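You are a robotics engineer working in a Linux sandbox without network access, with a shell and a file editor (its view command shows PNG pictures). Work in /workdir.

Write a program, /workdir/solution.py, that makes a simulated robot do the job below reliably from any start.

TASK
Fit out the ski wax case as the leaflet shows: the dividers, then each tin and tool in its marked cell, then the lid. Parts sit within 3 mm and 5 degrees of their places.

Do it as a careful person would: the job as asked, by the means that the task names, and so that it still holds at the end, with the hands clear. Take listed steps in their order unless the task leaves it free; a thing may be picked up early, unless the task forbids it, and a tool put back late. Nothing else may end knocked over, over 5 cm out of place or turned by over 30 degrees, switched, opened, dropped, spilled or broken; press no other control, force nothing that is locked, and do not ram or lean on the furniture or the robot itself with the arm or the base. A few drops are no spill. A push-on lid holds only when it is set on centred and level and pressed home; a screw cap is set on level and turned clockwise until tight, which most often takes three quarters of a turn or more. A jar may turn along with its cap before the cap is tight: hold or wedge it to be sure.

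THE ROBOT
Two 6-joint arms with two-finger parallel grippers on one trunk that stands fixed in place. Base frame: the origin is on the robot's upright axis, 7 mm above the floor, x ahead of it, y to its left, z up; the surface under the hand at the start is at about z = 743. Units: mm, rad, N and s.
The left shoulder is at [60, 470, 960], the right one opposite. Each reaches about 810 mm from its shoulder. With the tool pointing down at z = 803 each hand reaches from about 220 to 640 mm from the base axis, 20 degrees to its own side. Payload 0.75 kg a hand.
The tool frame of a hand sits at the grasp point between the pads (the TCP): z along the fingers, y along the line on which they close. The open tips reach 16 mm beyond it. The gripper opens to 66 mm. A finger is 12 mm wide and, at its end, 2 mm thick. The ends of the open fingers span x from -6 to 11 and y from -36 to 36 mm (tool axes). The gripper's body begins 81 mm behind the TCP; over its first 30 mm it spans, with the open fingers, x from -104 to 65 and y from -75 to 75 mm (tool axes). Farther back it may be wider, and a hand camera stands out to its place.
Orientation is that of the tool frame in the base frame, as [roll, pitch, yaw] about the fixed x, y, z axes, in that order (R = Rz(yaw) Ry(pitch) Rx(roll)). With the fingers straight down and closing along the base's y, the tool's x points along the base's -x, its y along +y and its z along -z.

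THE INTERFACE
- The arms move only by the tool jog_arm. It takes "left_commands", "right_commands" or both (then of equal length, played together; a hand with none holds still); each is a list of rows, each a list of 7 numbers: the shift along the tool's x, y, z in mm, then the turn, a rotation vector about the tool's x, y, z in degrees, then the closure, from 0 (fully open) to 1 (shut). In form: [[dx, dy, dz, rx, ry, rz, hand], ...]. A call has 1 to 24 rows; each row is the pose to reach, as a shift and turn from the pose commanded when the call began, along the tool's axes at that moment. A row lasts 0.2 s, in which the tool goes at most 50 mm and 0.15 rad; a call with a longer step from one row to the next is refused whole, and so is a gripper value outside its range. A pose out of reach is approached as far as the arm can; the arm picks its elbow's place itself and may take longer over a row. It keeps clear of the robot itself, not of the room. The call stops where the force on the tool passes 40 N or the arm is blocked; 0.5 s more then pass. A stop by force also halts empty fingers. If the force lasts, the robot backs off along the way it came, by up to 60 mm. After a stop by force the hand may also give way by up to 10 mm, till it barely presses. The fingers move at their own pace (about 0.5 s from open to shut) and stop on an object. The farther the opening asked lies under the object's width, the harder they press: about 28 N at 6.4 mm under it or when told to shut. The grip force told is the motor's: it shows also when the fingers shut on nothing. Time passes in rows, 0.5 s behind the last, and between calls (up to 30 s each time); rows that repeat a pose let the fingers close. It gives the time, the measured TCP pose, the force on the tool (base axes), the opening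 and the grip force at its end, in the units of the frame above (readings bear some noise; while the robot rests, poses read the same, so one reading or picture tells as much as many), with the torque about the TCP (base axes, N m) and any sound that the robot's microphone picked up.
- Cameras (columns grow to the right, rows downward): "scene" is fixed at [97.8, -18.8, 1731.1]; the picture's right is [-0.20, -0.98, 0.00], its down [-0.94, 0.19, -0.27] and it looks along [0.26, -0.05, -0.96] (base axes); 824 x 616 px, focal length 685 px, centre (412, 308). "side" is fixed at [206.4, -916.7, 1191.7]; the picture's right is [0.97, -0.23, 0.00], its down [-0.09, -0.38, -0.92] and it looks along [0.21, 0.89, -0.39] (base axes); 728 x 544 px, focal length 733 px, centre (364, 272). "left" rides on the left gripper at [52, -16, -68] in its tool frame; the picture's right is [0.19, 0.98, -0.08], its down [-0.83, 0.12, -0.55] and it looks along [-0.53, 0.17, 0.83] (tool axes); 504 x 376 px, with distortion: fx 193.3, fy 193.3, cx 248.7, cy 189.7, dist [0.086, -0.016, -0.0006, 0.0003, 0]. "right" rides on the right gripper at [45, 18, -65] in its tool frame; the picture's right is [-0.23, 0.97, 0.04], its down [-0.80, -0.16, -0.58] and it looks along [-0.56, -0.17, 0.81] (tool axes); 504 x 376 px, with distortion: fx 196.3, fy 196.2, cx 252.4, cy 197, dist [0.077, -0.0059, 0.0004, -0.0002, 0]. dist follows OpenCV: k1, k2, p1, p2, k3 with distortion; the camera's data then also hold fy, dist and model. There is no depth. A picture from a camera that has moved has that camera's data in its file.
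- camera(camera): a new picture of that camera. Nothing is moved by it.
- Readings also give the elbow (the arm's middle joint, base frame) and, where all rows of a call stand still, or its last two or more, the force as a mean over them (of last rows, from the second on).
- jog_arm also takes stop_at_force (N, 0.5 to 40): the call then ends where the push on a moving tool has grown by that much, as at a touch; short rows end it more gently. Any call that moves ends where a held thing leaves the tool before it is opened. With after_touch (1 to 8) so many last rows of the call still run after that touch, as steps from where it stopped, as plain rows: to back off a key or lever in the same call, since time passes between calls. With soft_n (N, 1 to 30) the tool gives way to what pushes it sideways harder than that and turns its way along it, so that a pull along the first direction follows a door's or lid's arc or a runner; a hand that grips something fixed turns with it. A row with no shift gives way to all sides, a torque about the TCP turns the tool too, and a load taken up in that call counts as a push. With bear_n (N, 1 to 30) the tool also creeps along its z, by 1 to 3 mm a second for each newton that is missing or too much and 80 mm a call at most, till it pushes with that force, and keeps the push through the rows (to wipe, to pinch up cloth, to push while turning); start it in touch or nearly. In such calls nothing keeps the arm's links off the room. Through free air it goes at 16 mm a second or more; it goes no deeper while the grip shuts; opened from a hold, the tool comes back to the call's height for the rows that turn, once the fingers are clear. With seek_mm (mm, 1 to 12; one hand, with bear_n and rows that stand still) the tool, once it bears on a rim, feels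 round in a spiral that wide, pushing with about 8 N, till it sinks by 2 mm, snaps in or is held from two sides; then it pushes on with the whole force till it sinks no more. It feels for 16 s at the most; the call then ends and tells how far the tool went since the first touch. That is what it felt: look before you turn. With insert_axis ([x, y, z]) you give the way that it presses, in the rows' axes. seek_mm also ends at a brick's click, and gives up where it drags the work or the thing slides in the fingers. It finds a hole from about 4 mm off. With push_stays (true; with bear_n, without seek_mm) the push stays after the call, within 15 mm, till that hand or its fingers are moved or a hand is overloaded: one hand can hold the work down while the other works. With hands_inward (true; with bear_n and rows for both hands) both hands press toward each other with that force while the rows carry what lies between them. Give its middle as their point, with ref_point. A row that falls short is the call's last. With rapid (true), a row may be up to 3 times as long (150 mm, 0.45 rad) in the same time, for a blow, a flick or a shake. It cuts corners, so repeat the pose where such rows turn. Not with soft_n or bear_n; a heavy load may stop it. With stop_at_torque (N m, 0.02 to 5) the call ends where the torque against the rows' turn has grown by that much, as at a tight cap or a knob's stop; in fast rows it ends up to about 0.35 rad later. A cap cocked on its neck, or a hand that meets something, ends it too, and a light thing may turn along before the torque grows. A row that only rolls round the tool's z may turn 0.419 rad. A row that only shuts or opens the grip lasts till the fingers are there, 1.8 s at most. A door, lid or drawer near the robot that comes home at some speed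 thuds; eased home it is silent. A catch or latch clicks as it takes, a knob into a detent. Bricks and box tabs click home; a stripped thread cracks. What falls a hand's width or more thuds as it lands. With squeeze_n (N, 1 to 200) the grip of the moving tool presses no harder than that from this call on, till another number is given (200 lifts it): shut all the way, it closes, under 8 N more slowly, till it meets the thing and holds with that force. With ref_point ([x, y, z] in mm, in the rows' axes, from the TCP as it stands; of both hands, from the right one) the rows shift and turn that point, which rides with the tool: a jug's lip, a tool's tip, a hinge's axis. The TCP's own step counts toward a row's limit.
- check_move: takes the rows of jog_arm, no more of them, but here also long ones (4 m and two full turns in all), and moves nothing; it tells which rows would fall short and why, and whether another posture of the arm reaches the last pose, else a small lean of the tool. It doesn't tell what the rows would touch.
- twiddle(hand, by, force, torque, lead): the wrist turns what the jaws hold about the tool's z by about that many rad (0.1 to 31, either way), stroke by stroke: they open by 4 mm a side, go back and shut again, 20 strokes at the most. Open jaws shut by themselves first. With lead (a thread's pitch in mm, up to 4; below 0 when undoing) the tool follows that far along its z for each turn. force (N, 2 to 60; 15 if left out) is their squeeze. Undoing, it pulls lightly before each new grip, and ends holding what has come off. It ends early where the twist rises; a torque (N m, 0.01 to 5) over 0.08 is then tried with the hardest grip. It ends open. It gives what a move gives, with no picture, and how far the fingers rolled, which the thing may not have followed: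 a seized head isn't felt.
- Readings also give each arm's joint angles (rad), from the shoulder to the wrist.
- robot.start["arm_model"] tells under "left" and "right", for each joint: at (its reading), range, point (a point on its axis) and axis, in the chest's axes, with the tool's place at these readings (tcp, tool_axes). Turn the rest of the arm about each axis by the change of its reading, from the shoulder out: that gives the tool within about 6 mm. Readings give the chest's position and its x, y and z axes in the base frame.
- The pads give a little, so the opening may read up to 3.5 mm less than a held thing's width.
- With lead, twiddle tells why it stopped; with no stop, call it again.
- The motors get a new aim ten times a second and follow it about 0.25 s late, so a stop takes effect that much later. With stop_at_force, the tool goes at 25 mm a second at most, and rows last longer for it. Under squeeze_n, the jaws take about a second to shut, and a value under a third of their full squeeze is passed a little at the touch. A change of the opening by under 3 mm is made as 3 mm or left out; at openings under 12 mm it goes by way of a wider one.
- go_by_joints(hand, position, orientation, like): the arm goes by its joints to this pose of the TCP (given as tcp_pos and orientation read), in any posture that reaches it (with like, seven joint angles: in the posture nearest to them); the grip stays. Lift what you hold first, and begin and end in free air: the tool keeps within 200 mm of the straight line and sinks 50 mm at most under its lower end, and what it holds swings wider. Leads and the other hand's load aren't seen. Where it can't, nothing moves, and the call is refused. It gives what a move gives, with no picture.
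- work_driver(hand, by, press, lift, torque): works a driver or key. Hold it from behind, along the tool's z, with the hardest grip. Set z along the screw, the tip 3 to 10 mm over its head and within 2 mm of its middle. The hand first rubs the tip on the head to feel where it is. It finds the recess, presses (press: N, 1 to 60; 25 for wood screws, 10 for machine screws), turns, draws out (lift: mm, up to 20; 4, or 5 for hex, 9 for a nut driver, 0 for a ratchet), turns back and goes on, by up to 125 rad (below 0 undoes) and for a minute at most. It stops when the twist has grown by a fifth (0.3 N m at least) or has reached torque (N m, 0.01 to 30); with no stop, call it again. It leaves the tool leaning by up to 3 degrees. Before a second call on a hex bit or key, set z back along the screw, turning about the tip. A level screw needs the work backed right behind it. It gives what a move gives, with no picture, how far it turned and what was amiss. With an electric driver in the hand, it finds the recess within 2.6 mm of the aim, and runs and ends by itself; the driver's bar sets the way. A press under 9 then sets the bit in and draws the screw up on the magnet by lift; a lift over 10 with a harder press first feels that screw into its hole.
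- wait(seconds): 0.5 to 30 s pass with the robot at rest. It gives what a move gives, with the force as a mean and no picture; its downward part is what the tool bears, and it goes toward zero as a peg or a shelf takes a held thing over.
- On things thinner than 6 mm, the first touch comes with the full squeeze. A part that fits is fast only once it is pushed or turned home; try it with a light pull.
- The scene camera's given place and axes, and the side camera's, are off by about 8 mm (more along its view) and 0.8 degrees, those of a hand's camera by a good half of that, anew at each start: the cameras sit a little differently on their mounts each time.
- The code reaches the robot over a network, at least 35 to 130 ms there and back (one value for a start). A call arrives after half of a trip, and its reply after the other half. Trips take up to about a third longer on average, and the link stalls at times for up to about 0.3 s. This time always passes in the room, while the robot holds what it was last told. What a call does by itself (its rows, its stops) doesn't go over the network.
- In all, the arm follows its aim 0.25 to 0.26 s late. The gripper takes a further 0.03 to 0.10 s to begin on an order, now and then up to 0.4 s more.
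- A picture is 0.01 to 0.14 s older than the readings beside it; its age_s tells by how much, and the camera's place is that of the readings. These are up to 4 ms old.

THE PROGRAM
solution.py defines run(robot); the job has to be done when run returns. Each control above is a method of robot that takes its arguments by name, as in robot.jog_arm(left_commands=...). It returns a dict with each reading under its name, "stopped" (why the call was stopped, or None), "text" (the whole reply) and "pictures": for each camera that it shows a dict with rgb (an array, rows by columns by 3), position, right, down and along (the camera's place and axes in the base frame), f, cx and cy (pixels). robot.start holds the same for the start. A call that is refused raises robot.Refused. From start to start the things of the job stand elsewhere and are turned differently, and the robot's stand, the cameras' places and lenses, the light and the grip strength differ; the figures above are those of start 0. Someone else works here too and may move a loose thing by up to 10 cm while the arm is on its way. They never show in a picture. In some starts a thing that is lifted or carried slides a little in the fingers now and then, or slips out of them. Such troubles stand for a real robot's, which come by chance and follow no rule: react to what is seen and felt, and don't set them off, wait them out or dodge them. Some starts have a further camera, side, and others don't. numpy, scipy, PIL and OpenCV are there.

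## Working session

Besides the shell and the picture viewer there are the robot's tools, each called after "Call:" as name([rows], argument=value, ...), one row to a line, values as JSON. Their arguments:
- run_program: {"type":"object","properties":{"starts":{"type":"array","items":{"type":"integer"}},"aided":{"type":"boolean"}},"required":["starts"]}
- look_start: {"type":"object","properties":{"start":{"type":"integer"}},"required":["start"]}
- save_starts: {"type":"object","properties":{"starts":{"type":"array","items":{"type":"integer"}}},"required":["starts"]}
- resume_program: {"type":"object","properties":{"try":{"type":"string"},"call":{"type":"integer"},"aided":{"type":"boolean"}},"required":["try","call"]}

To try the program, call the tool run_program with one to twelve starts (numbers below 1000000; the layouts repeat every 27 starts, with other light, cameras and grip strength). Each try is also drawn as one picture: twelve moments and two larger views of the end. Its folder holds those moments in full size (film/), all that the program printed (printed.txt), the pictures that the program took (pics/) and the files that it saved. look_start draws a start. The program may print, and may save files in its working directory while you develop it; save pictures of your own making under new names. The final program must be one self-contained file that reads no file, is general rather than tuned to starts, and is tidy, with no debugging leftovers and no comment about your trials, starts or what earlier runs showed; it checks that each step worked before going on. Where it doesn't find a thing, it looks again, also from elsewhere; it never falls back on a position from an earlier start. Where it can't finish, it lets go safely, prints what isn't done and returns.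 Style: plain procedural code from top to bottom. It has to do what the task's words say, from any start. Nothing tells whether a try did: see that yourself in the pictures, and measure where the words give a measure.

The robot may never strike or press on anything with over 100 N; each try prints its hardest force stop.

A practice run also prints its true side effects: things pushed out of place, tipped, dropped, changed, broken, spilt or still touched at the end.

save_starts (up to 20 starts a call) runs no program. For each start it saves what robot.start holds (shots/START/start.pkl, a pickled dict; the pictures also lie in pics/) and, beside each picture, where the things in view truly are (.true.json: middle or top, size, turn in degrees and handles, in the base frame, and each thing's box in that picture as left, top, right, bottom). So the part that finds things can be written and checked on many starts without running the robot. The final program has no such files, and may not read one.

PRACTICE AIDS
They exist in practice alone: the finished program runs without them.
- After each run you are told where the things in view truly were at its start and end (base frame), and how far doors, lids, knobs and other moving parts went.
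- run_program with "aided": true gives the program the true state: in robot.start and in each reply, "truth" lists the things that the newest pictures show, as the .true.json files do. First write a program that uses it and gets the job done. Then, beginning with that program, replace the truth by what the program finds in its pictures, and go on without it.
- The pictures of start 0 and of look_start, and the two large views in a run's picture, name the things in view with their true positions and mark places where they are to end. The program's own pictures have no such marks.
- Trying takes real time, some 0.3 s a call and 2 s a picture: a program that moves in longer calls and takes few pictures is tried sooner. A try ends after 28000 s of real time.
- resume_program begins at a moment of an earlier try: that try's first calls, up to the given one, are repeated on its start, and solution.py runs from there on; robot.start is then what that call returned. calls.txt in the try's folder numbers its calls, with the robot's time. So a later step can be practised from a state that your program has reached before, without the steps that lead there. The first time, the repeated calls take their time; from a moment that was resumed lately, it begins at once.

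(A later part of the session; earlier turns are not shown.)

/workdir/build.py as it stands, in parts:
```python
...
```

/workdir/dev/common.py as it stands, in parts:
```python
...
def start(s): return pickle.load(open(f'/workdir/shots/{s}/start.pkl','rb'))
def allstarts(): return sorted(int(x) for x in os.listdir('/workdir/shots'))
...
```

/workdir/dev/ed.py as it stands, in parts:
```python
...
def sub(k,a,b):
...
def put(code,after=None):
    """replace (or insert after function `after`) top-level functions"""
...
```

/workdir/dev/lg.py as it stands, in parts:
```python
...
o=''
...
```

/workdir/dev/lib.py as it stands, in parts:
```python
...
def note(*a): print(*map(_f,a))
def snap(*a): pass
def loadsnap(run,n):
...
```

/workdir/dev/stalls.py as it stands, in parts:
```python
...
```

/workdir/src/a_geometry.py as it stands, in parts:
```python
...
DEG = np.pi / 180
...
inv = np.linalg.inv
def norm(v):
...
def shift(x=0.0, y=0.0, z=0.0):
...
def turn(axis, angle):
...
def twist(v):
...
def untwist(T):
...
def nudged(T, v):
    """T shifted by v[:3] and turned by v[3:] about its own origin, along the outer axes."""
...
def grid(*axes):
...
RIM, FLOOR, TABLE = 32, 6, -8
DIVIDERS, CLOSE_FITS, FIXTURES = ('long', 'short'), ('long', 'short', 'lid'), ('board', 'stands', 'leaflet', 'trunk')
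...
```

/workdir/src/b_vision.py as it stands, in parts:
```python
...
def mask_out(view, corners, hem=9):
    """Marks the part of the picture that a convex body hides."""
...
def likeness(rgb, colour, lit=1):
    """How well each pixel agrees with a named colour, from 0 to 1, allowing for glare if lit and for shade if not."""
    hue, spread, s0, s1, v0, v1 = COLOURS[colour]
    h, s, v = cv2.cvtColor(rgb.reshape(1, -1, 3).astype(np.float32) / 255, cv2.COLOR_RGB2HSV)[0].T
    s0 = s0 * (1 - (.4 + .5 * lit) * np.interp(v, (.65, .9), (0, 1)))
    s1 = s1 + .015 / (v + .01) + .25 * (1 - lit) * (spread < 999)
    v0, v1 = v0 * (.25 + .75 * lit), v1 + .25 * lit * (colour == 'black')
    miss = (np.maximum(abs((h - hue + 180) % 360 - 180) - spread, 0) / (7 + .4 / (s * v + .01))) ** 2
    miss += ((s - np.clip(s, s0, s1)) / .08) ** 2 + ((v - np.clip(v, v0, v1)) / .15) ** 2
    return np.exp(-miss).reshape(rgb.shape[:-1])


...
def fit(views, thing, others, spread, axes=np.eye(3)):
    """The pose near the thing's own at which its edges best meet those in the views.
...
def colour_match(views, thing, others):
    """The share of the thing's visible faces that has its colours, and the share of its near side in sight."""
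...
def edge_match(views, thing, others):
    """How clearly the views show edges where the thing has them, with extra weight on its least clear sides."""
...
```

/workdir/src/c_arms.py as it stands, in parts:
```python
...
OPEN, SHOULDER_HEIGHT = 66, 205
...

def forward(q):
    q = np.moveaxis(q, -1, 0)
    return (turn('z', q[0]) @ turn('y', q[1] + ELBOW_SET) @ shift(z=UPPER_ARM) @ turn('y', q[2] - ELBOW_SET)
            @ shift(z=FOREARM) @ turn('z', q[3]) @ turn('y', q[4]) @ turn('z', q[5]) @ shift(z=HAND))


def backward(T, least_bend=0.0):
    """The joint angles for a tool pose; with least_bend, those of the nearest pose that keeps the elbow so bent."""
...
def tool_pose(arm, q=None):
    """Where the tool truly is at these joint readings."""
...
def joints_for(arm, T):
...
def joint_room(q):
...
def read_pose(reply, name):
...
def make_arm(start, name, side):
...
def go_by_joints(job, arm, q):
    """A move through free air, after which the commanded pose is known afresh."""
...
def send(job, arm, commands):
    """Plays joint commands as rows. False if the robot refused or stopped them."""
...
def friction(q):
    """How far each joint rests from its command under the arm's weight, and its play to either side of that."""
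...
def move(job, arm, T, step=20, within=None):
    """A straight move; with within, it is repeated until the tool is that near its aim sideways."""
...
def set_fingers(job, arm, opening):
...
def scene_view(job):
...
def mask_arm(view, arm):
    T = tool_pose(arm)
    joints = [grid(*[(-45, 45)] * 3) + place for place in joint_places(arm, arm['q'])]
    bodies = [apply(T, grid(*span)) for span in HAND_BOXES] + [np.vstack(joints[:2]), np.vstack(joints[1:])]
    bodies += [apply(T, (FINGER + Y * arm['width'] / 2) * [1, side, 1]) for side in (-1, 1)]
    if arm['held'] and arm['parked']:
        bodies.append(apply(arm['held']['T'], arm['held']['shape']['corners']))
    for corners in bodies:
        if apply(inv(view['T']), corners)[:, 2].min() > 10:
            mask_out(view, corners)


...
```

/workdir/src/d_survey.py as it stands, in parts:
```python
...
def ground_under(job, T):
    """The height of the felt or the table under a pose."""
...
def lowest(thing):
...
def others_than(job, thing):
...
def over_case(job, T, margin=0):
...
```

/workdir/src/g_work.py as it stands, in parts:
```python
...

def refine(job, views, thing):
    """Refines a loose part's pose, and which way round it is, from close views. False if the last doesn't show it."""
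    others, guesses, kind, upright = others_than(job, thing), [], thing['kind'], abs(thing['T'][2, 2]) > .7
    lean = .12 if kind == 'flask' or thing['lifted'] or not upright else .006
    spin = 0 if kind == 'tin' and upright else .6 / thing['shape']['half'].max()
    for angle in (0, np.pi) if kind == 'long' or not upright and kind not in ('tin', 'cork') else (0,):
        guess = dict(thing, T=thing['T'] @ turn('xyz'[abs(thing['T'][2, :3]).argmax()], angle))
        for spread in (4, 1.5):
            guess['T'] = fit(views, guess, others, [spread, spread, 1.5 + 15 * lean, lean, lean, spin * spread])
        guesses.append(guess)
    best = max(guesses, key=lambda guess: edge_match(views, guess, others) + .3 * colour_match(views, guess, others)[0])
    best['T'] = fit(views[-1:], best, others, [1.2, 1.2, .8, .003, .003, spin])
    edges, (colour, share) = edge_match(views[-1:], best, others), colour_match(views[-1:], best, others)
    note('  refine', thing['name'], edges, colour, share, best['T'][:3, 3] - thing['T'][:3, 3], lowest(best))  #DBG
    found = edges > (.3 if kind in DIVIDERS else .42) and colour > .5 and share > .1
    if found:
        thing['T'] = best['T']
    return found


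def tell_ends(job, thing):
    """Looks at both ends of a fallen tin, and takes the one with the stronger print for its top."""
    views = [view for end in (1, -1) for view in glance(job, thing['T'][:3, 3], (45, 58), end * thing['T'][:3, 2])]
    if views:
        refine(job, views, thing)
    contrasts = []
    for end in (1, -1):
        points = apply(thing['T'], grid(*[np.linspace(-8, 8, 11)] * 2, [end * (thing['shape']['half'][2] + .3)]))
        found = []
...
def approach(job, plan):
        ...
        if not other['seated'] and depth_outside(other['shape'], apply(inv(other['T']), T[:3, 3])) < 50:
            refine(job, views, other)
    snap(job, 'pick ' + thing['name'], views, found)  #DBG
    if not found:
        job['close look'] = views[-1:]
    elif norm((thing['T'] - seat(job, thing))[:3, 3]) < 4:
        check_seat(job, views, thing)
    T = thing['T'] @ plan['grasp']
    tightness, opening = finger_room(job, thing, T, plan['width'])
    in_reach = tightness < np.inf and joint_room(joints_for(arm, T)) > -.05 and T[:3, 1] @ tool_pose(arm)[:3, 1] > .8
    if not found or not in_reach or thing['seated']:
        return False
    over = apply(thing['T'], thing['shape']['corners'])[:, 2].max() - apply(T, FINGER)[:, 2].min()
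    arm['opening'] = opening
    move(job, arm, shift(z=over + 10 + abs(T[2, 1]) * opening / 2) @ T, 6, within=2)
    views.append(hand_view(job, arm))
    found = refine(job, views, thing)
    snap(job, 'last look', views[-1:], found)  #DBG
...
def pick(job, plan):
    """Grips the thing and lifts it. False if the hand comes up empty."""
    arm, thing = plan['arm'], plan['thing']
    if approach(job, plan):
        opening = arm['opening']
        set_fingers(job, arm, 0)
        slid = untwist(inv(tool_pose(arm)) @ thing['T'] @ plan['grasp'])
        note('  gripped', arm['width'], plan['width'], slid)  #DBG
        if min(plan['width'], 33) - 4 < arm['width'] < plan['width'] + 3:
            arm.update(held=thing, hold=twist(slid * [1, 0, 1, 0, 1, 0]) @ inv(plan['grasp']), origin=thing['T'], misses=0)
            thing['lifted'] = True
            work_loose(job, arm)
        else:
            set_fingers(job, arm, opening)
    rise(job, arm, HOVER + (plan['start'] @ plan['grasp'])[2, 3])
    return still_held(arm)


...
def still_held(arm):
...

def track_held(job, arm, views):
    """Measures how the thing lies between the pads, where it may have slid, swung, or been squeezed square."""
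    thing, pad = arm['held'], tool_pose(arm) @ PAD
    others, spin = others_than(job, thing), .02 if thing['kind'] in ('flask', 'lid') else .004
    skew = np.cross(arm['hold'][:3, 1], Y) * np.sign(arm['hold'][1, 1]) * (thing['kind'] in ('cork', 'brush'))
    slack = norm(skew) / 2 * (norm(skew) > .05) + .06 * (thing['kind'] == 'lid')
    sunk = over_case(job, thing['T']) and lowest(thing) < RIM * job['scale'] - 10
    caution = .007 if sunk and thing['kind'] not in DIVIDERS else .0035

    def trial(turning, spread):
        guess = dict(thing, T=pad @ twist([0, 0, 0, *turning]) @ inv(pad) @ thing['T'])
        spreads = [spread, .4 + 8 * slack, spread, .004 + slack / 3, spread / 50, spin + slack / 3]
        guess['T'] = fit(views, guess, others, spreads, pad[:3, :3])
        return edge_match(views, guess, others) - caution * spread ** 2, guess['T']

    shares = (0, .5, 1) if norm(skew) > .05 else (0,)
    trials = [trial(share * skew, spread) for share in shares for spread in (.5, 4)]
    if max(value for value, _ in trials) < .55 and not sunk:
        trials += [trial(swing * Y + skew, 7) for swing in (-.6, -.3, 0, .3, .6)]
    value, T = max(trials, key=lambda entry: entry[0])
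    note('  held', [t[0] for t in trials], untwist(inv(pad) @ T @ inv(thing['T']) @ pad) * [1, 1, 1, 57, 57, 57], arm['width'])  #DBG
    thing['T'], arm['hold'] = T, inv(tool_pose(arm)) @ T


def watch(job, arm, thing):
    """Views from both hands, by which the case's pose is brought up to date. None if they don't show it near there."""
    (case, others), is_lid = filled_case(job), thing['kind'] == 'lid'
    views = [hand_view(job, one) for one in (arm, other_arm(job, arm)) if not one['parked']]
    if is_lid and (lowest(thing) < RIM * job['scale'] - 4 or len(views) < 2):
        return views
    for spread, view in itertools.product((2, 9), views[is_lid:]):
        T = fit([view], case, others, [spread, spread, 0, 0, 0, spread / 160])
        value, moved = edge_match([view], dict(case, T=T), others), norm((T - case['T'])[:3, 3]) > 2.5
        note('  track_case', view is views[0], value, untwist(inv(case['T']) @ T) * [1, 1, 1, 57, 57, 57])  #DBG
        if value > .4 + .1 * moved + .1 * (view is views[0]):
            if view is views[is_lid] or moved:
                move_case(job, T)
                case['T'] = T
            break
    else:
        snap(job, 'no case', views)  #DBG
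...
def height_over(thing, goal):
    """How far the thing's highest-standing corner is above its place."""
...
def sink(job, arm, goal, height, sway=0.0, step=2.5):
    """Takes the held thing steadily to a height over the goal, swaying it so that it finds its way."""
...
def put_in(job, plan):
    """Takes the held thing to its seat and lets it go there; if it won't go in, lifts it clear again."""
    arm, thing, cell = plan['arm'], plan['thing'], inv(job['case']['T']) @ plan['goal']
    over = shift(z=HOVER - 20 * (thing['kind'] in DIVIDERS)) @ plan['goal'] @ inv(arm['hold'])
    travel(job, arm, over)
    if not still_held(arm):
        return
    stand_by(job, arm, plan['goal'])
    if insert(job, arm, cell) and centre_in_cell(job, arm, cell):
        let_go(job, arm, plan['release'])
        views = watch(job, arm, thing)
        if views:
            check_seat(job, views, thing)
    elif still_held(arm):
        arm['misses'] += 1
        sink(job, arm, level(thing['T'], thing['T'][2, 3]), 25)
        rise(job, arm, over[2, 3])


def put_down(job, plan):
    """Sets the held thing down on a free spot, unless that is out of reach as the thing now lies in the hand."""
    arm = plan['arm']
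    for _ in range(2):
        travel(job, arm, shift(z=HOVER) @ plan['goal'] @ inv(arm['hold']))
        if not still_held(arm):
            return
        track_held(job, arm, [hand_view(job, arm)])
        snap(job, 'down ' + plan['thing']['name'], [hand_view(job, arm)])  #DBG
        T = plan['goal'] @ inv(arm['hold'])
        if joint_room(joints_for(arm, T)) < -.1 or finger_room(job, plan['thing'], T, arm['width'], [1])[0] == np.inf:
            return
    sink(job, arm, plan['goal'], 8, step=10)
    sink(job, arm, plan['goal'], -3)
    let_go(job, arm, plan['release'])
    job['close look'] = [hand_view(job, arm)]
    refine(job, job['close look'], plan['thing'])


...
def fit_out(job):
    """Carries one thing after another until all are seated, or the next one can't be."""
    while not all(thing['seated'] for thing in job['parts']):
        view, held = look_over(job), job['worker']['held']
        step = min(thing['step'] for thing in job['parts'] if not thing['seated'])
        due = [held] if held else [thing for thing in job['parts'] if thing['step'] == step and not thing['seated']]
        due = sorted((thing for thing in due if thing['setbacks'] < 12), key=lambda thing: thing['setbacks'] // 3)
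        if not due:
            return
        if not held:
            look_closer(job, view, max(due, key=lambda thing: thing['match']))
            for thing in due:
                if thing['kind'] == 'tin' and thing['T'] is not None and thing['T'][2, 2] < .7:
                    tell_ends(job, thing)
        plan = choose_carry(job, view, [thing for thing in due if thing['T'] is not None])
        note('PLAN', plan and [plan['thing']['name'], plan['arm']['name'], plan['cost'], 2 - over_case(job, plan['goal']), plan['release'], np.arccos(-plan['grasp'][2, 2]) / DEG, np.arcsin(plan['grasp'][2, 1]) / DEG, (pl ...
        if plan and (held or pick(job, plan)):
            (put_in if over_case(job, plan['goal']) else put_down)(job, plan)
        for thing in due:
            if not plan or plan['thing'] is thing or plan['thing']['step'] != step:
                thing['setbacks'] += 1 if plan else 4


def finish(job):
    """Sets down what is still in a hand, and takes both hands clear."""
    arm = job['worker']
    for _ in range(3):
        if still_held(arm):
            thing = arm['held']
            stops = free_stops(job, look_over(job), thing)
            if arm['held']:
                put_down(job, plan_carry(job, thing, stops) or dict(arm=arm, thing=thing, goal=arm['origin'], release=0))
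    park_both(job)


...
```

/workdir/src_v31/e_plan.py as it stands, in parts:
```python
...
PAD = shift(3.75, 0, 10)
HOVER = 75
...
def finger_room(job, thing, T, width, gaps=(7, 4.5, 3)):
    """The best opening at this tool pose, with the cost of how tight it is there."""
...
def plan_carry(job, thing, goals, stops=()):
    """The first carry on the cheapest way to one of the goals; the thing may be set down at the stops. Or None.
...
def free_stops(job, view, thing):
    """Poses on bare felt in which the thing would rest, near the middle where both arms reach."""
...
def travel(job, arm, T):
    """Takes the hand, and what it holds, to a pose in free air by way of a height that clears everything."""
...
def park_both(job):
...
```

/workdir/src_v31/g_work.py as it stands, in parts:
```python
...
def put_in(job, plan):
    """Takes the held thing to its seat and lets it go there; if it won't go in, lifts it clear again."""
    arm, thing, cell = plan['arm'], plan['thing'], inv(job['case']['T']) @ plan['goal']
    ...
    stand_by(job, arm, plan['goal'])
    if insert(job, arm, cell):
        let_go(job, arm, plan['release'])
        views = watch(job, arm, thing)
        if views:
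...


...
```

View /workdir/v/a.png

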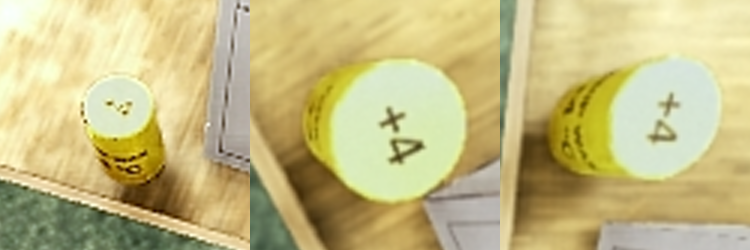

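```bash
cd /workdir && cp -r src src_v32 && cd dev && cat > e.py <<'E'
from ed import *
sub('b','''    return np.exp(-miss).reshape(rgb.shape[:-1])''','''    washed_out = np.interp(rgb[..., :2].min(-1), (185, 205), (0, .7)) * (colour == 'yellow')
    return np.maximum(np.exp(-miss).reshape(rgb.shape[:-1]), washed_out * lit)''')
sub('c','''            mask_out(view, corners)''','''            mask_out(view, corners, 9 if view['dist'] is None else 4)''')
put('''
def plunge(job, arm, distance):
    """Goes straight down in a single row, with the lead that the joints have now."""
    return send(job, arm, [arm['command'] - arm['q'] + joints_for(arm, shift(z=-distance) @ tool_pose(arm))])
''','move')
put('''
def track_held(job, arm, views):
    """Measures how the thing lies between the pads, where it may have slid, swung, or been squeezed square."""
    thing, pad = arm['held'], tool_pose(arm) @ PAD
    others, spin = others_than(job, thing), .02 if thing['kind'] in ('flask', 'lid') else .004
    skew = np.cross(arm['hold'][:3, 1], Y) * np.sign(arm['hold'][1, 1]) * (thing['kind'] in ('cork', 'brush'))
    slack = norm(skew) / 2 * (norm(skew) > .05) + .06 * (thing['kind'] == 'lid')
    sunk = over_case(job, thing['T']) and lowest(thing) < RIM * job['scale'] - 4
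    caution = .007 if sunk and thing['kind'] not in DIVIDERS else .0035

    def trial(turning, slide, swing):
        guess = dict(thing, T=pad @ twist([0, 0, 0, *turning]) @ inv(pad) @ thing['T'])
        spreads = [slide, .35 + 8 * slack, slide, .003 + slack / 3, swing, spin + slack / 3]
        guess['T'] = fit(views, guess, others, spreads, pad[:3, :3])
        return edge_match(views, guess, others) - caution * (slide ** 2 + (30 * swing) ** 2), guess['T']

    shares = (0, .5, 1) if norm(skew) > .05 else (0,)
    trials = [trial(share * skew, *spreads) for share in shares for spreads in ((.5, .01), (.4, .07), (3.5, .08))]
    if max(value for value, _ in trials) < .55 and not sunk:
        trials += [trial(swing * Y + skew, 6, .14) for swing in (-.6, -.3, 0, .3, .6)]
    value, T = max(trials, key=lambda entry: entry[0])
    note('  held', [t[0] for t in trials], untwist(inv(pad) @ T @ inv(thing['T']) @ pad) * [1, 1, 1, 57, 57, 57], arm['width'])  #DBG
    thing['T'], arm['hold'] = T, inv(tool_pose(arm)) @ T


def line_up(job, arm, goal, height, within):
    """Comes down to a height over the goal, by the joints and each time the same way, until the held thing arrives true."""
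    thing = arm['held']
    aim, above = joints_for(arm, shift(z=np.array([height, height + 10])) @ goal @ inv(arm['hold']))
    above += RUN_UP * (height > 10)
    sag, play = friction(aim)
    drag = play * np.sign(aim - above)
    commands = np.array([above + sag - drag, aim + sag + drag])
    for _ in range(6):
        if not all(go_by_joints(job, arm, command) for command in commands):
            note('NOJOINTS', commands[0], commands[1])  #DBG
            sink(job, arm, goal, height + 10)
            sink(job, arm, goal, height, step=1)
        miss = untwist(inv(goal) @ thing['T'])
        note('   line_up', miss * [1, 1, 1, 57, 57, 57], (aim - arm['q']) * 1000)  #DBG
        if max(abs(miss[0]), abs(miss[1]) + abs(miss[5]) * thing['shape']['half'][0], abs(miss[2] - height) / 4) < within:
            break
        commands[1] += np.clip(.6 * (aim - arm['q']), -.004, .004)


def measure(job, arm):
    """Looks how the case stands and how the held thing lies in the hand. False if either is lost."""
    thing = arm['held']
    views = still_held(arm) and watch(job, arm, thing)
    if views and (thing['kind'] in CLOSE_FITS or lowest(thing) > 2 * FLOOR):
        track_held(job, arm, views)
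    if views: snap(job, 'insert ' + arm['held']['name'], views)  #DBG
    return bool(views)


def insert(job, arm, cell):
    """Lowers the held thing into its place stage by stage, backing up and swaying it where it catches."""
    thing, depth = arm['held'], (RIM - FLOOR) * job['scale']
    close_fit, aim, catches, hold = thing['kind'] in CLOSE_FITS, HOVER, 0, arm['hold']
    down = 1.5 if close_fit else 4
    for _ in range(22):
        if not measure(job, arm):
            break
        goal = job['case']['T'] @ cell
        height = height_over(thing, goal)
        note('  stage', aim, catches, height, untwist(inv(goal) @ thing['T']) * [1, 1, 1, 57, 57, 57], arm['force'])  #DBG
        if aim < 0 and height < (7 if aim < -14 else down):
            return True
        if aim > depth:
            hold = arm['hold']
        elif height > max(aim + 4, down):
            catches += 1
            sink(job, arm, goal, height + 5)
        elif aim > 0 and height < depth - 5:
            catches = 0
        swung = norm(untwist(inv(hold) @ arm['hold'])[3:]) > .4
        if catches > 5 or swung or not still_held(arm) or joint_room(joints_for(arm, goal @ inv(arm['hold']))) < -.05:
            note('GIVEUP', catches, swung, joints_for(arm, goal @ inv(arm['hold'])))  #DBG
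            break
        if aim == HOVER:
            aim = depth + 11
        elif height > depth - 5:
            aim = min(height, depth) - 7
            if height_over(thing, goal) > depth and (close_fit or catches):
                line_up(job, arm, goal, depth + 2.5, .4)
                if catches < 2:
                    plunge(job, arm, height_over(thing, goal) - aim)
                    continue
        elif close_fit and height > 11:
            aim = height - 9
        else:
            aim = (-3 if close_fit else -.5) - min(7 * catches, 14) * (aim < 0)
        sink(job, arm, goal, aim, max(catches - 1, 0) / 2, 1 if close_fit else 1.5)
    return False


def centre_in_cell(job, arm, cell):
    """Unless the held thing stands in the middle of its cell, lifts it a little and brings it there."""
    goal = job['case']['T'] @ cell
    off = (arm['held']['T'] - goal)[:3, 3]
    note('  centre', off)  #DBG
    if arm['held']['kind'] not in CLOSE_FITS and norm(off[:2]) > .8:
        line_up(job, arm, goal, max(off[2], 0) + .7, .5)


def let_go(job, arm, opening):
    """Takes the push off the arm, opens the fingers and lifts them clear."""
    arm['held'], (sag, play) = None, friction(arm['q'])
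    if (abs(arm['command'] - arm['q'] - sag) > play + .004).any():
        send(job, arm, [arm['q'] + sag])
    set_fingers(job, arm, max(opening, arm['width'] + 5))
    T = tool_pose(arm)
    move(job, arm, shift(z=25) @ T, 5)
    move(job, arm, shift(z=HOVER) @ T, 20)
    set_fingers(job, arm, OPEN)
''')
put('''
def put_back(job, arm):
    """Lets the held thing go where the hand took it."""
    travel(job, arm, shift(z=HOVER) @ arm['origin'])
    move(job, arm, arm['origin'], 2)
    let_go(job, arm, 0)
''','put_down')
put('''
def finish(job):
    """Sets down what is still in a hand, and takes both hands clear."""
    arm = job['worker']
    plan = still_held(arm) and plan_carry(job, arm['held'], free_stops(job, scene_view(job), arm['held']))
    if plan:
        put_down(job, plan)
    if still_held(arm):
        put_back(job, arm)
    park_both(job)
''')
sub('g',"origin=thing['T'], misses=0)","misses=0)\n            arm['origin'] = tool_pose(arm)")
sub('g',"""            arm['origin'] = tool_pose(arm)
            thing['lifted'] = True""","""            arm['origin'], thing['lifted'] = tool_pose(arm), True""")
sub('g',"""    if insert(job, arm, cell) and centre_in_cell(job, arm, cell):
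""","""    if insert(job, arm, cell):
        centre_in_cell(job, arm, cell)
""")
sub('g',"""else put_down)(job, plan)
""","""else put_down)(job, plan)
        elif held:
            put_back(job, job['worker'])
""")
sub('c',"""

def forward(q):""","""# Where the joints begin a run-up, so that each has taken up its play in a known direction when it arrives.
RUN_UP = np.array([.004, -.008, .016, .005, -.004, .005])


def forward(q):""")
E
python e.py && cd .. && python build.py && sed -n 12,22p src/c_arms.py
```

```text
1712 lines
HAND_BOXES = [((-25, 25), (-76, 76), (-112, -80)), ((30, 70), (-30, 30), (-90, -58)),
              ((-106, -20), (-30, 30), (-150, -80)), ((-50, 60), (-45, 45), (-230, -110))]
HAND_BALLS = np.array([[0, 0, -150, 58], [0, 0, -100, 55], [0, 0, -50, 55], [0, 0, -8, 42], [0, 50, -96, 38],
                       [0, -50, -96, 38], [-68, 0, -115, 56], [52, 0, -85, 45]])
# How far an arm may differ from its readings: base shift and turn, joint zeros, joint flex, camera shift and turn.
ARM_SPREAD = np.r_[[15] * 3, .008, .008, .02, .01, .018, .014, .04, .03, .04, [.004] * 4, [3.5] * 3, [.005] * 3]
# Where the joints begin a run-up, so that each has taken up its play in a known direction when it arrives.
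RUN_UP = np.array([.004, -.008, .016, .005, -.004, .005])


def forward(q):
```

```bash
cd /workdir/dev && cat > e.py <<'E'
from ed import *
sub('g',"""        if not all(go_by_joints(job, arm, command) for command in commands):
""","""        if joint_room(commands).min() < -.02 or not all(go_by_joints(job, arm, command) for command in commands):
""")
sub('g',"""        if max(abs(miss[0]), abs(miss[1]) + abs(miss[5]) * thing['shape']['half'][0], abs(miss[2] - height) / 4) < within:
""","""        worst = max(abs(miss[0]), abs(miss[1]) + abs(miss[5]) * thing['shape']['half'][0], abs(miss[2] - height) / 4)
        if worst < within or not still_held(arm):
""")
sub('g',"if catches < 2:","if catches < 2 and still_held(arm):")
sub('g',"""    tightness, opening = finger_room(job, thing, T, plan['width'])
""","""    too_low = np.clip(ground_under(job, thing['T']) - lowest(thing), 0, 5)
    tightness, opening = finger_room(job, thing, shift(z=too_low) @ T, plan['width'])
""")
put('''
def refine(job, views, thing):
    """Refines a loose part's pose, and which way round it is, from close views. False if the last doesn't show it."""
    others, kind, upright = others_than(job, thing), thing['kind'], abs(thing['T'][2, 2]) > .7
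    lean = .12 if kind == 'flask' or thing['lifted'] or not upright else .006
    spin = 0 if kind == 'tin' and upright else .6 / thing['shape']['half'].max()

    def trial(T, spreads):
        guess = dict(thing, T=T)
        for spread in spreads:
            guess['T'] = fit(views, guess, others, [spread, spread, 1.5 + 15 * lean, lean, lean, spin * spread])
        return edge_match(views, guess, others) + .3 * colour_match(views, guess, others)[0], guess

    angles = (0, np.pi) if kind == 'long' or not upright and kind not in ('tin', 'cork') else (0,)
    trials = [trial(thing['T'] @ turn('xyz'[abs(thing['T'][2, :3]).argmax()], angle), (4, 1.5)) for angle in angles]
    if thing['lifted'] and kind not in CLOSE_FITS and max(value for value, _ in trials) < .75:
        for x, y in grid(*[np.linspace(-1, 1, 5)] * 2):
            value, guess = trial(nudged(thing['T'], [0, 0, 0, x, y, 0]), (8, 4, 1.5))
            trials.append((value - .15, guess))
    best = max(trials, key=lambda entry: entry[0])[1]
    best['T'] = fit(views[-1:], best, others, [1.2, 1.2, .8, .003, .003, spin])
    edges, (colour, share) = edge_match(views[-1:], best, others), colour_match(views[-1:], best, others)
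    note('  refine', thing['name'], len(trials), edges, colour, share, best['T'][:3, 3] - thing['T'][:3, 3], lowest(best))  #DBG
    found = edges > (.3 if kind in DIVIDERS else .42) and colour > .5 and share > .1
    if found:
        thing['T'] = best['T']
    return found
''')
E
python e.py && cat > t.py <<'E'
from lib import *
ims=[]
for l in open('/workdir/runs/016_start22/log.txt'):
    if l[0]=='#' and 'pick purple' in l:
        n=int(l.split()[0][1:]);job,tag,V=loadsnap('016_start22',n);t=[p for p in job['parts'] if p['name']=='purple tin'][0]
        t0=time.time();a=t['T'][2,2];r=refine(job,V,t);note(l.strip(),t['lifted'],r,np.arccos(a)/DEG,np.arccos(t['T'][2,2])/DEG,time.time()-t0)
E
python t.py
```

```text
  refine purple tin 1 0.80 1.00 1.00 [-0.0 -0.0 0.0] -10.80
#113 c731 t1318 pick purple tin True False True 0.87 0.94 0.07
  refine purple tin 26 0.92 1.00 1.00 [2.6 -13.1 7.9] -10.68
#117 c753 t1354 pick purple tin False True True 72.45 139.40 1.67
  refine purple tin 26 0.91 1.00 1.00 [-2.1 -2.4 9.8] -10.97
#145 c870 t1586 pick purple tin False True True 83.07 141.88 1.69
  refine purple tin 1 0.92 1.00 1.00 [0.4 1.3 1.8] -11.37
#155 c905 t1693 pick purple tin True True True 134.51 141.98 0.06
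  refine purple tin 1 0.83 1.00 1.00 [-0.0 0.0 0.0] -11.33
#165 c937 t1788 pick purple tin True True True 38.05 38.06 0.07
  refine purple tin 1 0.98 1.00 1.00 [-0.1 0.0 -0.0] 0.14
#170 c968 t1829 pick purple tin True True True 1.28 1.23 0.06
```

```bash
cd /workdir && python build.py && cd dev && (time python mock.py 44 skip=11) 2>&1 | tail -8; python sm.py mock | tail -5 | cut -c1-400
```

```text
1722 lines
The case is fitted out and closed.
[]

real	0m20.302s
user	0m18.766s
sys	0m1.291s
0:  fla lid | 77s 0min
44:  bru*(20) bru fla lid~~ | 157s 0min
```

Call:
run_program(starts=[4,22,15,16], aided=true)

```text
start 4: the program ran to its end; ended at 1074 s after 727 calls; force stops 0; side effects: none; picture: runs/019_start4/film.png
truly, at the start (base frame, mm): long divider middle [281.0, 78.0, 761.0], turned 83.0 degrees; short divider middle [354.0, 69.0, 761.0], turned 80.0 degrees; long divider middle [311.0, 77.0, 761.0], turned 80.0 degrees; short divider middle [398.0, 61.0, 761.0], turned 80.0 degrees; white wax tin middle [505.0, 41.0, 774.0], turned -99.0 degrees; green wax tin middle [514.0, 88.0, 774.0], turned 167.0 degrees; blue wax tin middle [585.0, 46.0, 767.0], turned -1.0 degrees; purple wax tin middle [446.0, -31.0, 774.0], turned 112.0 degrees; red wax tin middle [495.0, -18.0, 774.0], turned -81.0 degrees; yellow wax tin middle [448.0, 34.0, 774.0], turned 108.0 degrees; waxing cork middle [463.0, -131.0, 772.0], turned -100.0 degrees; black ski brush middle [444.0, -237.0, 772.0], turned -100.0 degrees; orange cleaner flask middle [213.0, -390.0, 775.0], turned -103.0 degrees; wax case lid middle [331.0, -395.0, 791.0], turned 92.0 degrees; ski wax case middle [308.0, -158.0, 764.0], turned -100.0 degrees; green project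 board middle [342.0, -164.0, 748.0], turned -100.0 degrees
truly, at the end (base frame, mm): long divider middle [292.0, -147.0, 767.0], turned -101.0 degrees; short divider middle [322.0, -111.0, 767.0], turned -11.0 degrees; long divider middle [335.0, -156.0, 767.0], turned -101.0 degrees; short divider middle [313.0, -155.0, 767.0], turned -11.0 degrees; white wax tin middle [368.0, -98.0, 780.0], turned -69.0 degrees; green wax tin middle [325.0, -89.0, 780.0], turned 164.0 degrees; blue wax tin middle [282.0, -81.0, 780.0], turned -18.0 degrees; purple wax tin middle [360.0, -141.0, 780.0], turned 139.0 degrees; red wax tin middle [318.0, -133.0, 780.0], turned -100.0 degrees; yellow wax tin middle [274.0, -125.0, 780.0], turned 76.0 degrees; waxing cork middle [350.0, -203.0, 778.0], turned -100.0 degrees; black ski brush middle [262.0, -187.0, 778.0], turned -102.0 degrees; orange cleaner flask middle [305.0, -195.0, 781.0], turned -101.0 degrees; wax case lid middle [314.0, -151.0, 797.0], turned 79.0 degrees
The case is fitted out and closed.

start 22: the program ran to its end; ended at 1200 s after 836 calls; force stops 0; side effects: none; picture: runs/019_start22/film.png
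truly, at the start (base frame, mm): long divider middle [267.0, 163.0, 769.0], turned 88.0 degrees; short divider middle [351.0, 161.0, 769.0], turned -114.0 degrees; long divider middle [309.0, 162.0, 769.0], turned 88.0 degrees; short divider middle [394.0, 160.0, 769.0], turned 88.0 degrees; white wax tin middle [512.0, 68.0, 782.0], turned -135.0 degrees; green wax tin middle [449.0, 208.0, 782.0], turned -103.0 degrees; blue wax tin middle [515.0, 221.0, 782.0], turned -92.0 degrees; purple wax tin middle [577.0, 189.0, 775.0], turned -140.0 degrees; red wax tin middle [439.0, 142.0, 782.0], turned -135.0 degrees; yellow wax tin middle [412.0, 70.0, 782.0], turned 174.0 degrees; waxing cork middle [483.0, -13.0, 781.0], turned -92.0 degrees; black ski brush middle [480.0, -116.0, 781.0], turned -92.0 degrees; orange cleaner flask middle [267.0, -243.0, 783.0], turned 165.0 degrees; wax case lid middle [433.0, -340.0, 798.0], turned 64.0 degrees; ski wax case middle [341.0, -60.0, 772.0], turned -92.0 degrees; green project board middle [374.0, -61.0, 757.0], turned -92.0 degrees
truly, at the end (base frame, mm): short divider middle [339.0, -16.0, 775.0], turned 0.0 degrees; long divider middle [361.0, -56.0, 775.0], turned -90.0 degrees; short divider middle [340.0, -59.0, 775.0], turned -180.0 degrees; white wax tin middle [380.0, 3.0, 788.0], turned -145.0 degrees; green wax tin middle [339.0, 5.0, 788.0], turned -84.0 degrees; blue wax tin middle [296.0, 5.0, 788.0], turned -73.0 degrees; purple wax tin middle [381.0, -36.0, 788.0], turned 145.0 degrees; red wax tin middle [339.0, -37.0, 788.0], turned 139.0 degrees; yellow wax tin middle [296.0, -38.0, 788.0], turned 108.0 degrees; waxing cork middle [382.0, -98.0, 786.0], turned 90.0 degrees; black ski brush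 middle [298.0, -99.0, 786.0], turned -90.0 degrees; orange cleaner flask middle [338.0, -99.0, 789.0], turned 90.0 degrees; wax case lid middle [341.0, -56.0, 804.0], turned 90.0 degrees
The case is fitted out and closed.

start 15: the program ran to its end; ended at 1152 s after 782 calls; force stops 0; side effects: none; picture: runs/019_start15/film.png
truly, at the start (base frame, mm): long divider middle [366.0, 261.0, 777.0], turned 83.0 degrees; short divider middle [469.0, 244.0, 777.0], turned 86.0 degrees; long divider middle [410.0, 255.0, 777.0], turned 83.0 degrees; short divider middle [499.0, 244.0, 777.0], turned -97.0 degrees; white wax tin middle [552.0, 285.0, 791.0], turned 114.0 degrees; green wax tin middle [592.0, 245.0, 791.0], turned 18.0 degrees; blue wax tin middle [597.0, 150.0, 791.0], turned 146.0 degrees; purple wax tin middle [537.0, 192.0, 791.0], turned -33.0 degrees; red wax tin middle [615.0, 294.0, 791.0], turned 179.0 degrees; yellow wax tin middle [669.0, 250.0, 783.0], turned -101.0 degrees; waxing cork middle [574.0, 54.0, 789.0], turned -97.0 degrees; black ski brush middle [560.0, -54.0, 789.0], turned -97.0 degrees; orange cleaner flask middle [276.0, -192.0, 791.0], turned -84.0 degrees; wax case lid middle [453.0, -274.0, 808.0], turned 49.0 degrees; ski wax case middle [420.0, 19.0, 780.0], turned -97.0 degrees; green project board middle [454.0, 14.0, 765.0], turned -97.0 degrees
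truly, at the end (base frame, mm): long divider middle [440.0, 17.0, 783.0], turned -97.0 degrees; short divider middle [423.0, 60.0, 783.0], turned 173.0 degrees; long divider middle [396.0, 22.0, 783.0], turned -97.0 degrees; short divider middle [418.0, 16.0, 783.0], turned -7.0 degrees; white wax tin middle [470.0, 78.0, 797.0], turned 85.0 degrees; green wax tin middle [425.0, 83.0, 797.0], turned -43.0 degrees; blue wax tin middle [381.0, 87.0, 797.0], turned 146.0 degrees; purple wax tin middle [464.0, 34.0, 797.0], turned -89.0 degrees; red wax tin middle [421.0, 38.0, 797.0], turned -153.0 degrees; yellow wax tin middle [375.0, 44.0, 797.0], turned -40.0 degrees; waxing cork middle [457.0, -30.0, 795.0], turned 83.0 degrees; black ski brush middle [368.0, -21.0, 795.0], turned -98.0 degrees; orange cleaner flask middle [412.0, -25.0, 797.0], turned -97.0 degrees; wax case lid middle [418.0, 19.0, 814.0], turned 84.0 degrees
The case is fitted out and closed.

start 16: the program ran to its end; ended at 1167 s after 780 calls; force stops 0; side effects: none; picture: runs/019_start16/film.png
truly, at the start (base frame, mm): long divider middle [339.0, 246.0, 776.0], turned 103.0 degrees; short divider middle [413.0, 276.0, 776.0], turned 96.0 degrees; long divider middle [379.0, 256.0, 776.0], turned 103.0 degrees; short divider middle [460.0, 275.0, 776.0], turned 103.0 degrees; white wax tin middle [608.0, 376.0, 781.0], turned 44.0 degrees; green wax tin middle [482.0, 340.0, 789.0], turned -80.0 degrees; blue wax tin middle [513.0, 283.0, 789.0], turned -63.0 degrees; purple wax tin middle [581.0, 248.0, 789.0], turned 50.0 degrees; red wax tin middle [520.0, 224.0, 789.0], turned -137.0 degrees; yellow wax tin middle [541.0, 349.0, 789.0], turned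 -65.0 degrees; waxing cork middle [588.0, 133.0, 787.0], turned -77.0 degrees; black ski brush middle [611.0, 34.0, 787.0], turned -77.0 degrees; orange cleaner flask middle [460.0, -245.0, 789.0], turned -167.0 degrees; wax case lid middle [586.0, -147.0, 804.0], turned -161.0 degrees; ski wax case middle [464.0, 52.0, 778.0], turned -77.0 degrees; green project board middle [496.0, 60.0, 764.0], turned -77.0 degrees
truly, at the end (base frame, mm): long divider middle [483.0, 58.0, 781.0], turned -77.0 degrees; short divider middle [463.0, 51.0, 781.0], turned -167.0 degrees; long divider middle [443.0, 49.0, 781.0], turned -77.0 degrees; short divider middle [454.0, 91.0, 781.0], turned -167.0 degrees; white wax tin middle [490.0, 121.0, 794.0], turned 45.0 degrees; green wax tin middle [449.0, 111.0, 794.0], turned -70.0 degrees; blue wax tin middle [409.0, 102.0, 794.0], turned -18.0 degrees; purple wax tin middle [499.0, 81.0, 794.0], turned 33.0 degrees; red wax tin middle [459.0, 71.0, 794.0], turned 173.0 degrees; yellow wax tin middle [419.0, 62.0, 794.0], turned -170.0 degrees; waxing cork middle [512.0, 23.0, 792.0], turned -77.0 degrees; black ski brush middle [431.0, 3.0, 792.0], turned -78.0 degrees; orange cleaner flask middle [472.0, 13.0, 795.0], turned 103.0 degrees; wax case lid middle [464.0, 54.0, 810.0], turned -77.0 degrees
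The case is fitted out and closed.
```

```bash
cd /workdir/dev && python sm.py 019; python score.py 019; python stalls.py 019; grep -c "REFUSED\|NOJOINTS" ../runs/019*/log.txt; grep -c line_up ../runs/019*/log.txt; python lg.py 019_22 3 20 'side|move |aim_cam|find_case|track_c|refine' | cut -c1-330
```

```text
4: cal19/0.82 lon lon lon sho~~ sho{0,-0,-4°}~{0,-0,-7°}~~ whi gre blu pur red yel cor bru fla lid~~~ | 1074s 21min
15: cal19/0.64 lon lon{0,0,-5°}~~~ lon~{0,0,4°}~~~ sho~~~ sho~~ whi gre blu pur{2,-3,-2°} red yel bru cor*(10) cor fla lid~ | 1152s 23min
16: cal20/0.54 lon lon~{-0,0,4°}~{-0,-0,5°}~ lon sho~{-0,-0,5°}~~~ sho<stuck>{-1,6,-8°} whi gre blu pur red yel cor bru*(10){3,-3,1°} bru fla lid~~ | 1166s 24min
22: cal20/0.71 lon lon{1,-2,-4°}~~ lon~~{-1,1,4°}~ sho~ sho~~ whi gre{0,-3,2°}{-0,3,-1°} blu{-1,4,1°} pur!UNSEATED#79 pur red yel<STOPPED><LOST> yel*(13){-8,8,-9°}{-2,4,7°} yel cor bru<STOPPED><LOST> bru fla lid~~~ | 1199s 24min
4 case: #019 insert lon [2 1 0] #028 insert sho [1 2 0] #038 insert sho [ 2  1 -1] #042 insert sho [1 2 0] | moved: 
     lon0.8 lon0.8 sho0.4 sho0.4 whi1.6 gre1.3 blu0.6 pur1.3 red0.4 yel0.3 cor1.4 bru0.1 fla0.8 lid1.0
15 case: #010 insert lon [ 1 -2  0] #035 insert sho [-2  1  0] #037 insert sho [-1  2  0] | moved: 
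     lon0.4 lon0.8 sho0.5 sho0.4 whi0.8 gre0.9 blu1.2 pur1.4 red0.7 yel1.0 bru1.0 cor0.9 fla0.7 lid0.0
16 case: #008 insert lon [ 2 -1  0] #011 insert lon [-2  3  0] #033 insert sho [ 2 -1 -1] #046 insert sho [-2  1  1] | moved: 
     lon0.8 lon0.4 sho0.3 sho0.9 whi0.5 gre0.6 blu0.2 pur1.2 red0.4 yel1.0 cor1.6 bru0.8 fla0.7 lid1.4
22 case: #010 insert lon [ 0 -3  1] #022 insert lon [-1  7  1] #040 insert sho [ 1 -2  0] #055 placed whi [-1  2  0] | moved: 
     lon0.8 lon0.2 sho1.1 sho0.2 whi2.9 gre1.0 blu1.7 pur2.1 red1.2 yel1.7 cor0.5 bru0.7 fla2.1 lid1.0
019_15 long 19>24 17>29/-5 19>22 15>13 4>3 -3>-1
019_15 long 19>26 19>26 19>25/-5 18>22 15>16 7>7 -3>1
019_15 short 19>26 19>26 19>26 19>17 8>6 -3>-0
019_15 short 19>26 19>26 19>17 8>7 -3>1
019_15 lid 19>25 18>19 10>7 -3>-1
019_16 long 17>25 17>25/-2 17>25/-5 17>25/-6 17>25/-2 17>20 13>13 4>1 -3>1
019_16 short 17>24 17>24 17>24/4 17>15 6>5 -3>2 -10>1
019_16 lid 17>26 17>24 17>14 5>2 -3>0
019_22 long 17>24/-2 17>24/-2 17>16/2 7>5 -3>1
019_22 long 17>24/-2 17>25 17>25/-2 17>24/-5 17>14 5>4 -3>1
019_22 short 17>25 17>19 10>9 -3>0
019_22 short 17>24 17>25 17>18 9>8 -3>0
019_22 lid 17>25 17>24 17>22 15>15 6>5 -3>-1
019_4 short 19>25 18>25 18>17 8>8 -3>1
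019_4 short 19>24/-3 17>25/-4 18>25/-7 18>18 9>11 -3>-0
019_4 lid 19>24 17>29 19>24 17>16 7>5 -3>-0
56 insertions
../runs/019_start15/log.txt:0
../runs/019_start16/log.txt:0
../runs/019_start22/log.txt:0
../runs/019_start4/log.txt:0
../runs/019_start15/log.txt:61
../runs/019_start16/log.txt:62
../runs/019_start22/log.txt:74
../runs/019_start4/log.txt:52
#3 survey (.89 .68 .83 .57 .78 .71 .81 .84 .95 .87 .71 .74 .59 .79)
PLAN (long left 1.27 1 14.67 7.50 .00 [-24.3 0 3.7])
#4 pick long T
#5 last look T
gripped 3.80 4.67 [-.6 .3 -.4 0 0 -.0] held (.51 .66 .58) [.8 -.1 -1.7 0 -4.1 .1] 3.80 #6 insert long stage 75 0 59.41 [.8 0 53.4 .1 4.2 -.5] [.6 -2.3 1.4]
held (.76 .73 .69) [-.1 0 .4 0 .2 .0] 3.80 #7 insert long stage 35.31 0 34.61 [-1.1 .6 34.3 -.2 -.2 .1] [.6 -.1 1.2]
lu [-.1 -.1 27.1 0 0 .2] [.4 .7 -.2 -.6 -1.2 4.3] lu [-.4 .1 26.6 .2 0 -.2] [.1 1.3 -3.3 -2.4 3.0 -3.2] lu [.1 .3 27.3 .1 -.2 -.1] [-.5 1.8 -2.5 1.0 3.6 -2.7] held (.71 .70 .64) [-.2 -.1 -.3 0 1.5 .1] 3.80 #8 insert long stage 17.31 0 23.57 [1.0 .9 21.1 0 -1.7 -.2] [-2.4 5.8 2.8]
lu [-.6 .1 26.8 0 .2 .0] [.4 -.3 1.6 -3.7 -4.3 2.8] lu [-.2 -.1 26.8 -.2 -.1 .1] [-1.0 .6 -1.6 3.3 .4 -.6] held (.69 .66 .63) [-.1 0 -.1 0 1.8 .1] 3.80 #9 insert long stage 16.57 1 23.58 [.9 1.0 20.3 .1 -2.3 -.2] [-1.9 4.0 3.2]
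lu [-.4 0 26.7 0 .1 .1] [.1 .8 -1.7 -1.5 .2 2.9] lu [.4 -.4 26.6 -.2 .2 -.2] [.1 -4.3 8.4 1.8 -8.8 -3.0] lu [.6 .3 27.1 .2 -.2 -.1] [.4 .9 -1.6 -1.2 5.4 -2.1] lu [-.9 -.5 26.8 -.1 .2 -.2] [-.2 1.2 -1.6 .1 -3.5 -3.0] lu [-.1 1.0 27.8 -.1 0 .2] [-1.8 -.1 4.0 .8 -4.5 2.4] lu [.2 -.2 26.4 .2 0 -.3] [1.4 -.4 -.8 -3.2 2.3 -2.0] held (
held (.74 .73 .63) [.1 .1 .4 -.1 -.2 -.0] 3.80 #11 insert long stage 7.20 0 4.72 [-.9 .1 4.3 .1 .3 -.2] [1.2 -2.5 1.6]
held (.76 .75 .69) [-.1 0 -.5 -.2 0 .0] 3.80 #12 insert long stage -3 0 1.34 [-.2 .5 1.1 .2 -.2 -.1] [-1.1 2.2 7.9]
centre [.5 .2 1.1] #13 placed long T (.78 .79) [.6 .3 .2 -.1 -.2 -.0] .64 .99
#14 survey (.69 .84 .57 .77 .69 .81 .84 .97 .87 .68 .74 .57 .79)
PLAN (long left 1.12 1 14.67 15.00 .00 [-12.2 0 3.7])
#15 pick long T
#16 last look T
gripped 3.80 4.67 [.6 -.2 -.4 0 0 .0] held (.64 .64 .60) [.2 0 -.8 -.1 -.1 .1] 3.80 #17 insert long stage 75 0 55.77 [.2 1.1 55.6 .1 .1 -.0] [-4.8 6.4 -.5]
held (.71 .69 .64) [.1 -.1 -.8 0 -.1 -.0] 3.80 #18 insert long stage 35.31 0 32.93 [-1.7 -2.0 32.4 -.6 .4 -.0] [-1.8 2.2 1.9]
lu [-.8 -.1 26.4 -.1 .2 .1] [-.4 .1 -.9 -.9 -2.1 1.3] lu [0 .1 26.9 0 -.1 .1] [.1 1.5 -2.9 -.3 3.2 2.2] held (.67 .65 .59) [.3 -.1 -.8 -.1 1.1 .0] 3.80 #19 insert long stage 17.31 0 24.01 [.8 0 21.8 .3 -1.6 .2] [-1.0 4.3 3.7]
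lu [-.5 .1 26.7 -.2 .1 .2] [-1.0 -1.1 2.4 1.3 -4.8 2.2] lu [0 .2 26.6 .2 -.2 -.2] [-.2 2.4 -6.3 .4 8.1 -4.5] lu [.1 .5 26.9 .2 0 .0] [.5 -.1 .7 -3.4 1.1 1.8] lu [-.2 -.7 26.8 .1 .2 .1] [2.3 1.6 -2.5 -5.1 .2 6.2] lu [-.2 0 26.7 0 .1 -.2] [0 -1.4 2.9 -1.3 -3.7 -2.3] held (.68 .65 .60) [.3 0 .2 -.1 .5 -.2] 3.80 #20 insert long stag
lu [-.3 .4 27.1 .2 0 -.0] [-.1 1.5 -2.1 -2.4 2.2 -.2] lu [-.3 -.1 26.8 0 .2 -.2] [.6 -1.4 3.5 -3.1 -5.1 -.5] held (.75 .66 .63) [0 0 -.5 0 1.7 .0] 3.80 
```

```bash
cd /workdir/dev; cat hooks.py; cat > t.py <<'E'
from lib import *
R=[]
for s in allstarts():
    d=pickle.load(open(f'/workdir/shots/{s}/start.pkl','rb'))
    for n,side in (('left',1),('right',-1)):
        a=make_arm(d,n,side);q=backward(inv(a['shoulder'])@read_pose(d,n));j=np.array(d[n+'_joint angles'])
        R.append(np.r_[q-np.delete(j,2)*[-side,1,1,-side,1,-side],j[2],np.array(d['chest position'])/1000])
R=np.array(R)*1000;print(R.mean(0),R.std(0))
L=pickle.load(open('/workdir/runs/018_start16/L.pkl','rb'))
for tag in ('joint','one','eight'):
    Q=np.array([l[3] for l in L if l[0]==tag]);P=forward(Q);print(tag,Q.std(0)*1000,P[:,:3,3].std(0),untwist(inv(P[0])@P)[:,3:].std(0)*1000)
E
python t.py; head -c 900 ../runs/019_start22/calls.txt
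```

```text
# ---- development hooks
import pickle as _pk, time as _tm, traceback as _tb
_SEEN=set();_LOG=open('log.txt','w');_N=[0,0,0.,None,_tm.time()]
def _f(a):
    if isinstance(a,(float,np.floating)): return '%.2f'%a
    if isinstance(a,np.ndarray) and a.ndim==1: return '['+' '.join('%.1f'%x for x in a)+']'
    if isinstance(a,(list,tuple)): return '('+' '.join(map(_f,a))+')'
    return str(a)
def note(*a): print(*map(_f,a),file=_LOG,flush=True)
def snap(job,tag,views,*a):
    _N[0]+=1;note('#%d c%d t%d'%(_N[0],_N[1],_N[2]),tag,*a)
    V=[{**{k:x for k,x in v.items() if k!='novel'},'rgb':cv2.imencode('.png',v['rgb'].astype('u1'))[1],'free':cv2.imencode('.png',v['free'])[1]} for v in views]
    _pk.dump(({k:x for k,x in job.items() if k not in('robot','last scene')},tag,V,_N[3]),open('snap%03d.pkl'%_N[0],'wb'))
class _R:
    def __init__(s,r): s.r=r;s.start=r.start;s.Refused=r.Refused
    def __getattr__(s,n):
        def f(**k):
            _N[1]+=1;r=getattr(s.r,n)(**k);_N[2]=r.get('time',_N[2]);_N[3]=r.get('truth',_N[3])
            if r.get('stopped'): note('STOPPED',n,r['stopped'])
            for l in r.get('text','').split('\n'):
                if n!='camera' and l.strip() and not l.startswith(('time','left_','right_','chest')) and l[:25] not in _SEEN: note('TEXT',l[:200]);_SEEN.add(l[:25]) if 'sound' not in l and 'short' not in l else 0
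            return r
        return f
_run=run
def run(robot):
    try: _run(_R(robot))
    except Exception: note(_tb.format_exc());print('CRASH')
    finally: note('END',_N[1],_N[2],_tm.time()-_N[4],_tm.process_time())
[ -0.121  -0.174   0.078  -0.041  -0.272  -0.1     0.      0.013   0.025 959.994] [0.706 1.032 1.532 1.029 1.168 1.482 0.    0.093 0.104 0.098]
joint [0.685 1.683 2.81  1.545 2.632 2.225] [0.3   0.305 0.235] [1.463 1.688 1.83 ]
one [2.745 5.27  7.315 1.299 5.642 2.73 ] [1.557 0.856 1.837] [1.229 1.652 1.857]
eight [1.404 2.502 3.496 1.586 2.924 2.13 ] [0.652 0.75  0.717] [1.505 3.232 1.416]
1 1.9 s go_by_joints
2 3.9 s go_by_joints
3 4.0 s camera
4 11.3 s jog_arm
5 11.3 s camera
6 15.4 s jog_arm
7 15.4 s camera
8 17.9 s jog_arm
9 18.0 s camera
10 22.2 s jog_arm
11 22.2 s camera
12 27.5 s jog_arm
13 27.6 s camera
14 31.0 s jog_arm
15 31.1 s camera
16 33.9 s jog_arm
17 34.0 s camera
18 38.7 s jog_arm
19 38.8 s camera
20 41.8 s jog_arm
21 41.9 s camera
22 45.0 s jog_arm
23 45.0 s camera
24 46.1 s jog_arm
25 48.6 s go_by_joints
26 54.0 s jog_arm
27 59.0 s jog_arm
28 59.0 s camera
29 62.4 s jog_arm
30 62.5 s camera
31 65.7 s jog_arm
32 65.8 s camera
33 68.2 s jog_arm
34 68.2 s camera
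35 71.5 s jog_arm
36 71.5 s camera
37 77.2 s jog_arm
38 78.0 s jog_arm
39 78.0 s camera
40 81.2 s jog_arm
41 81.3 s camera
42 86.9 s jog_arm
43 88.1 s jog_arm
44 88.1 s camera
45 92.2 s jog_arm
46 92.2 s camera
47 95.6 s jog_arm
48 95.7 s camera
49 96.7 s jog_arm
50 99.3 s go_by_joints
51 100.2 s ca
```

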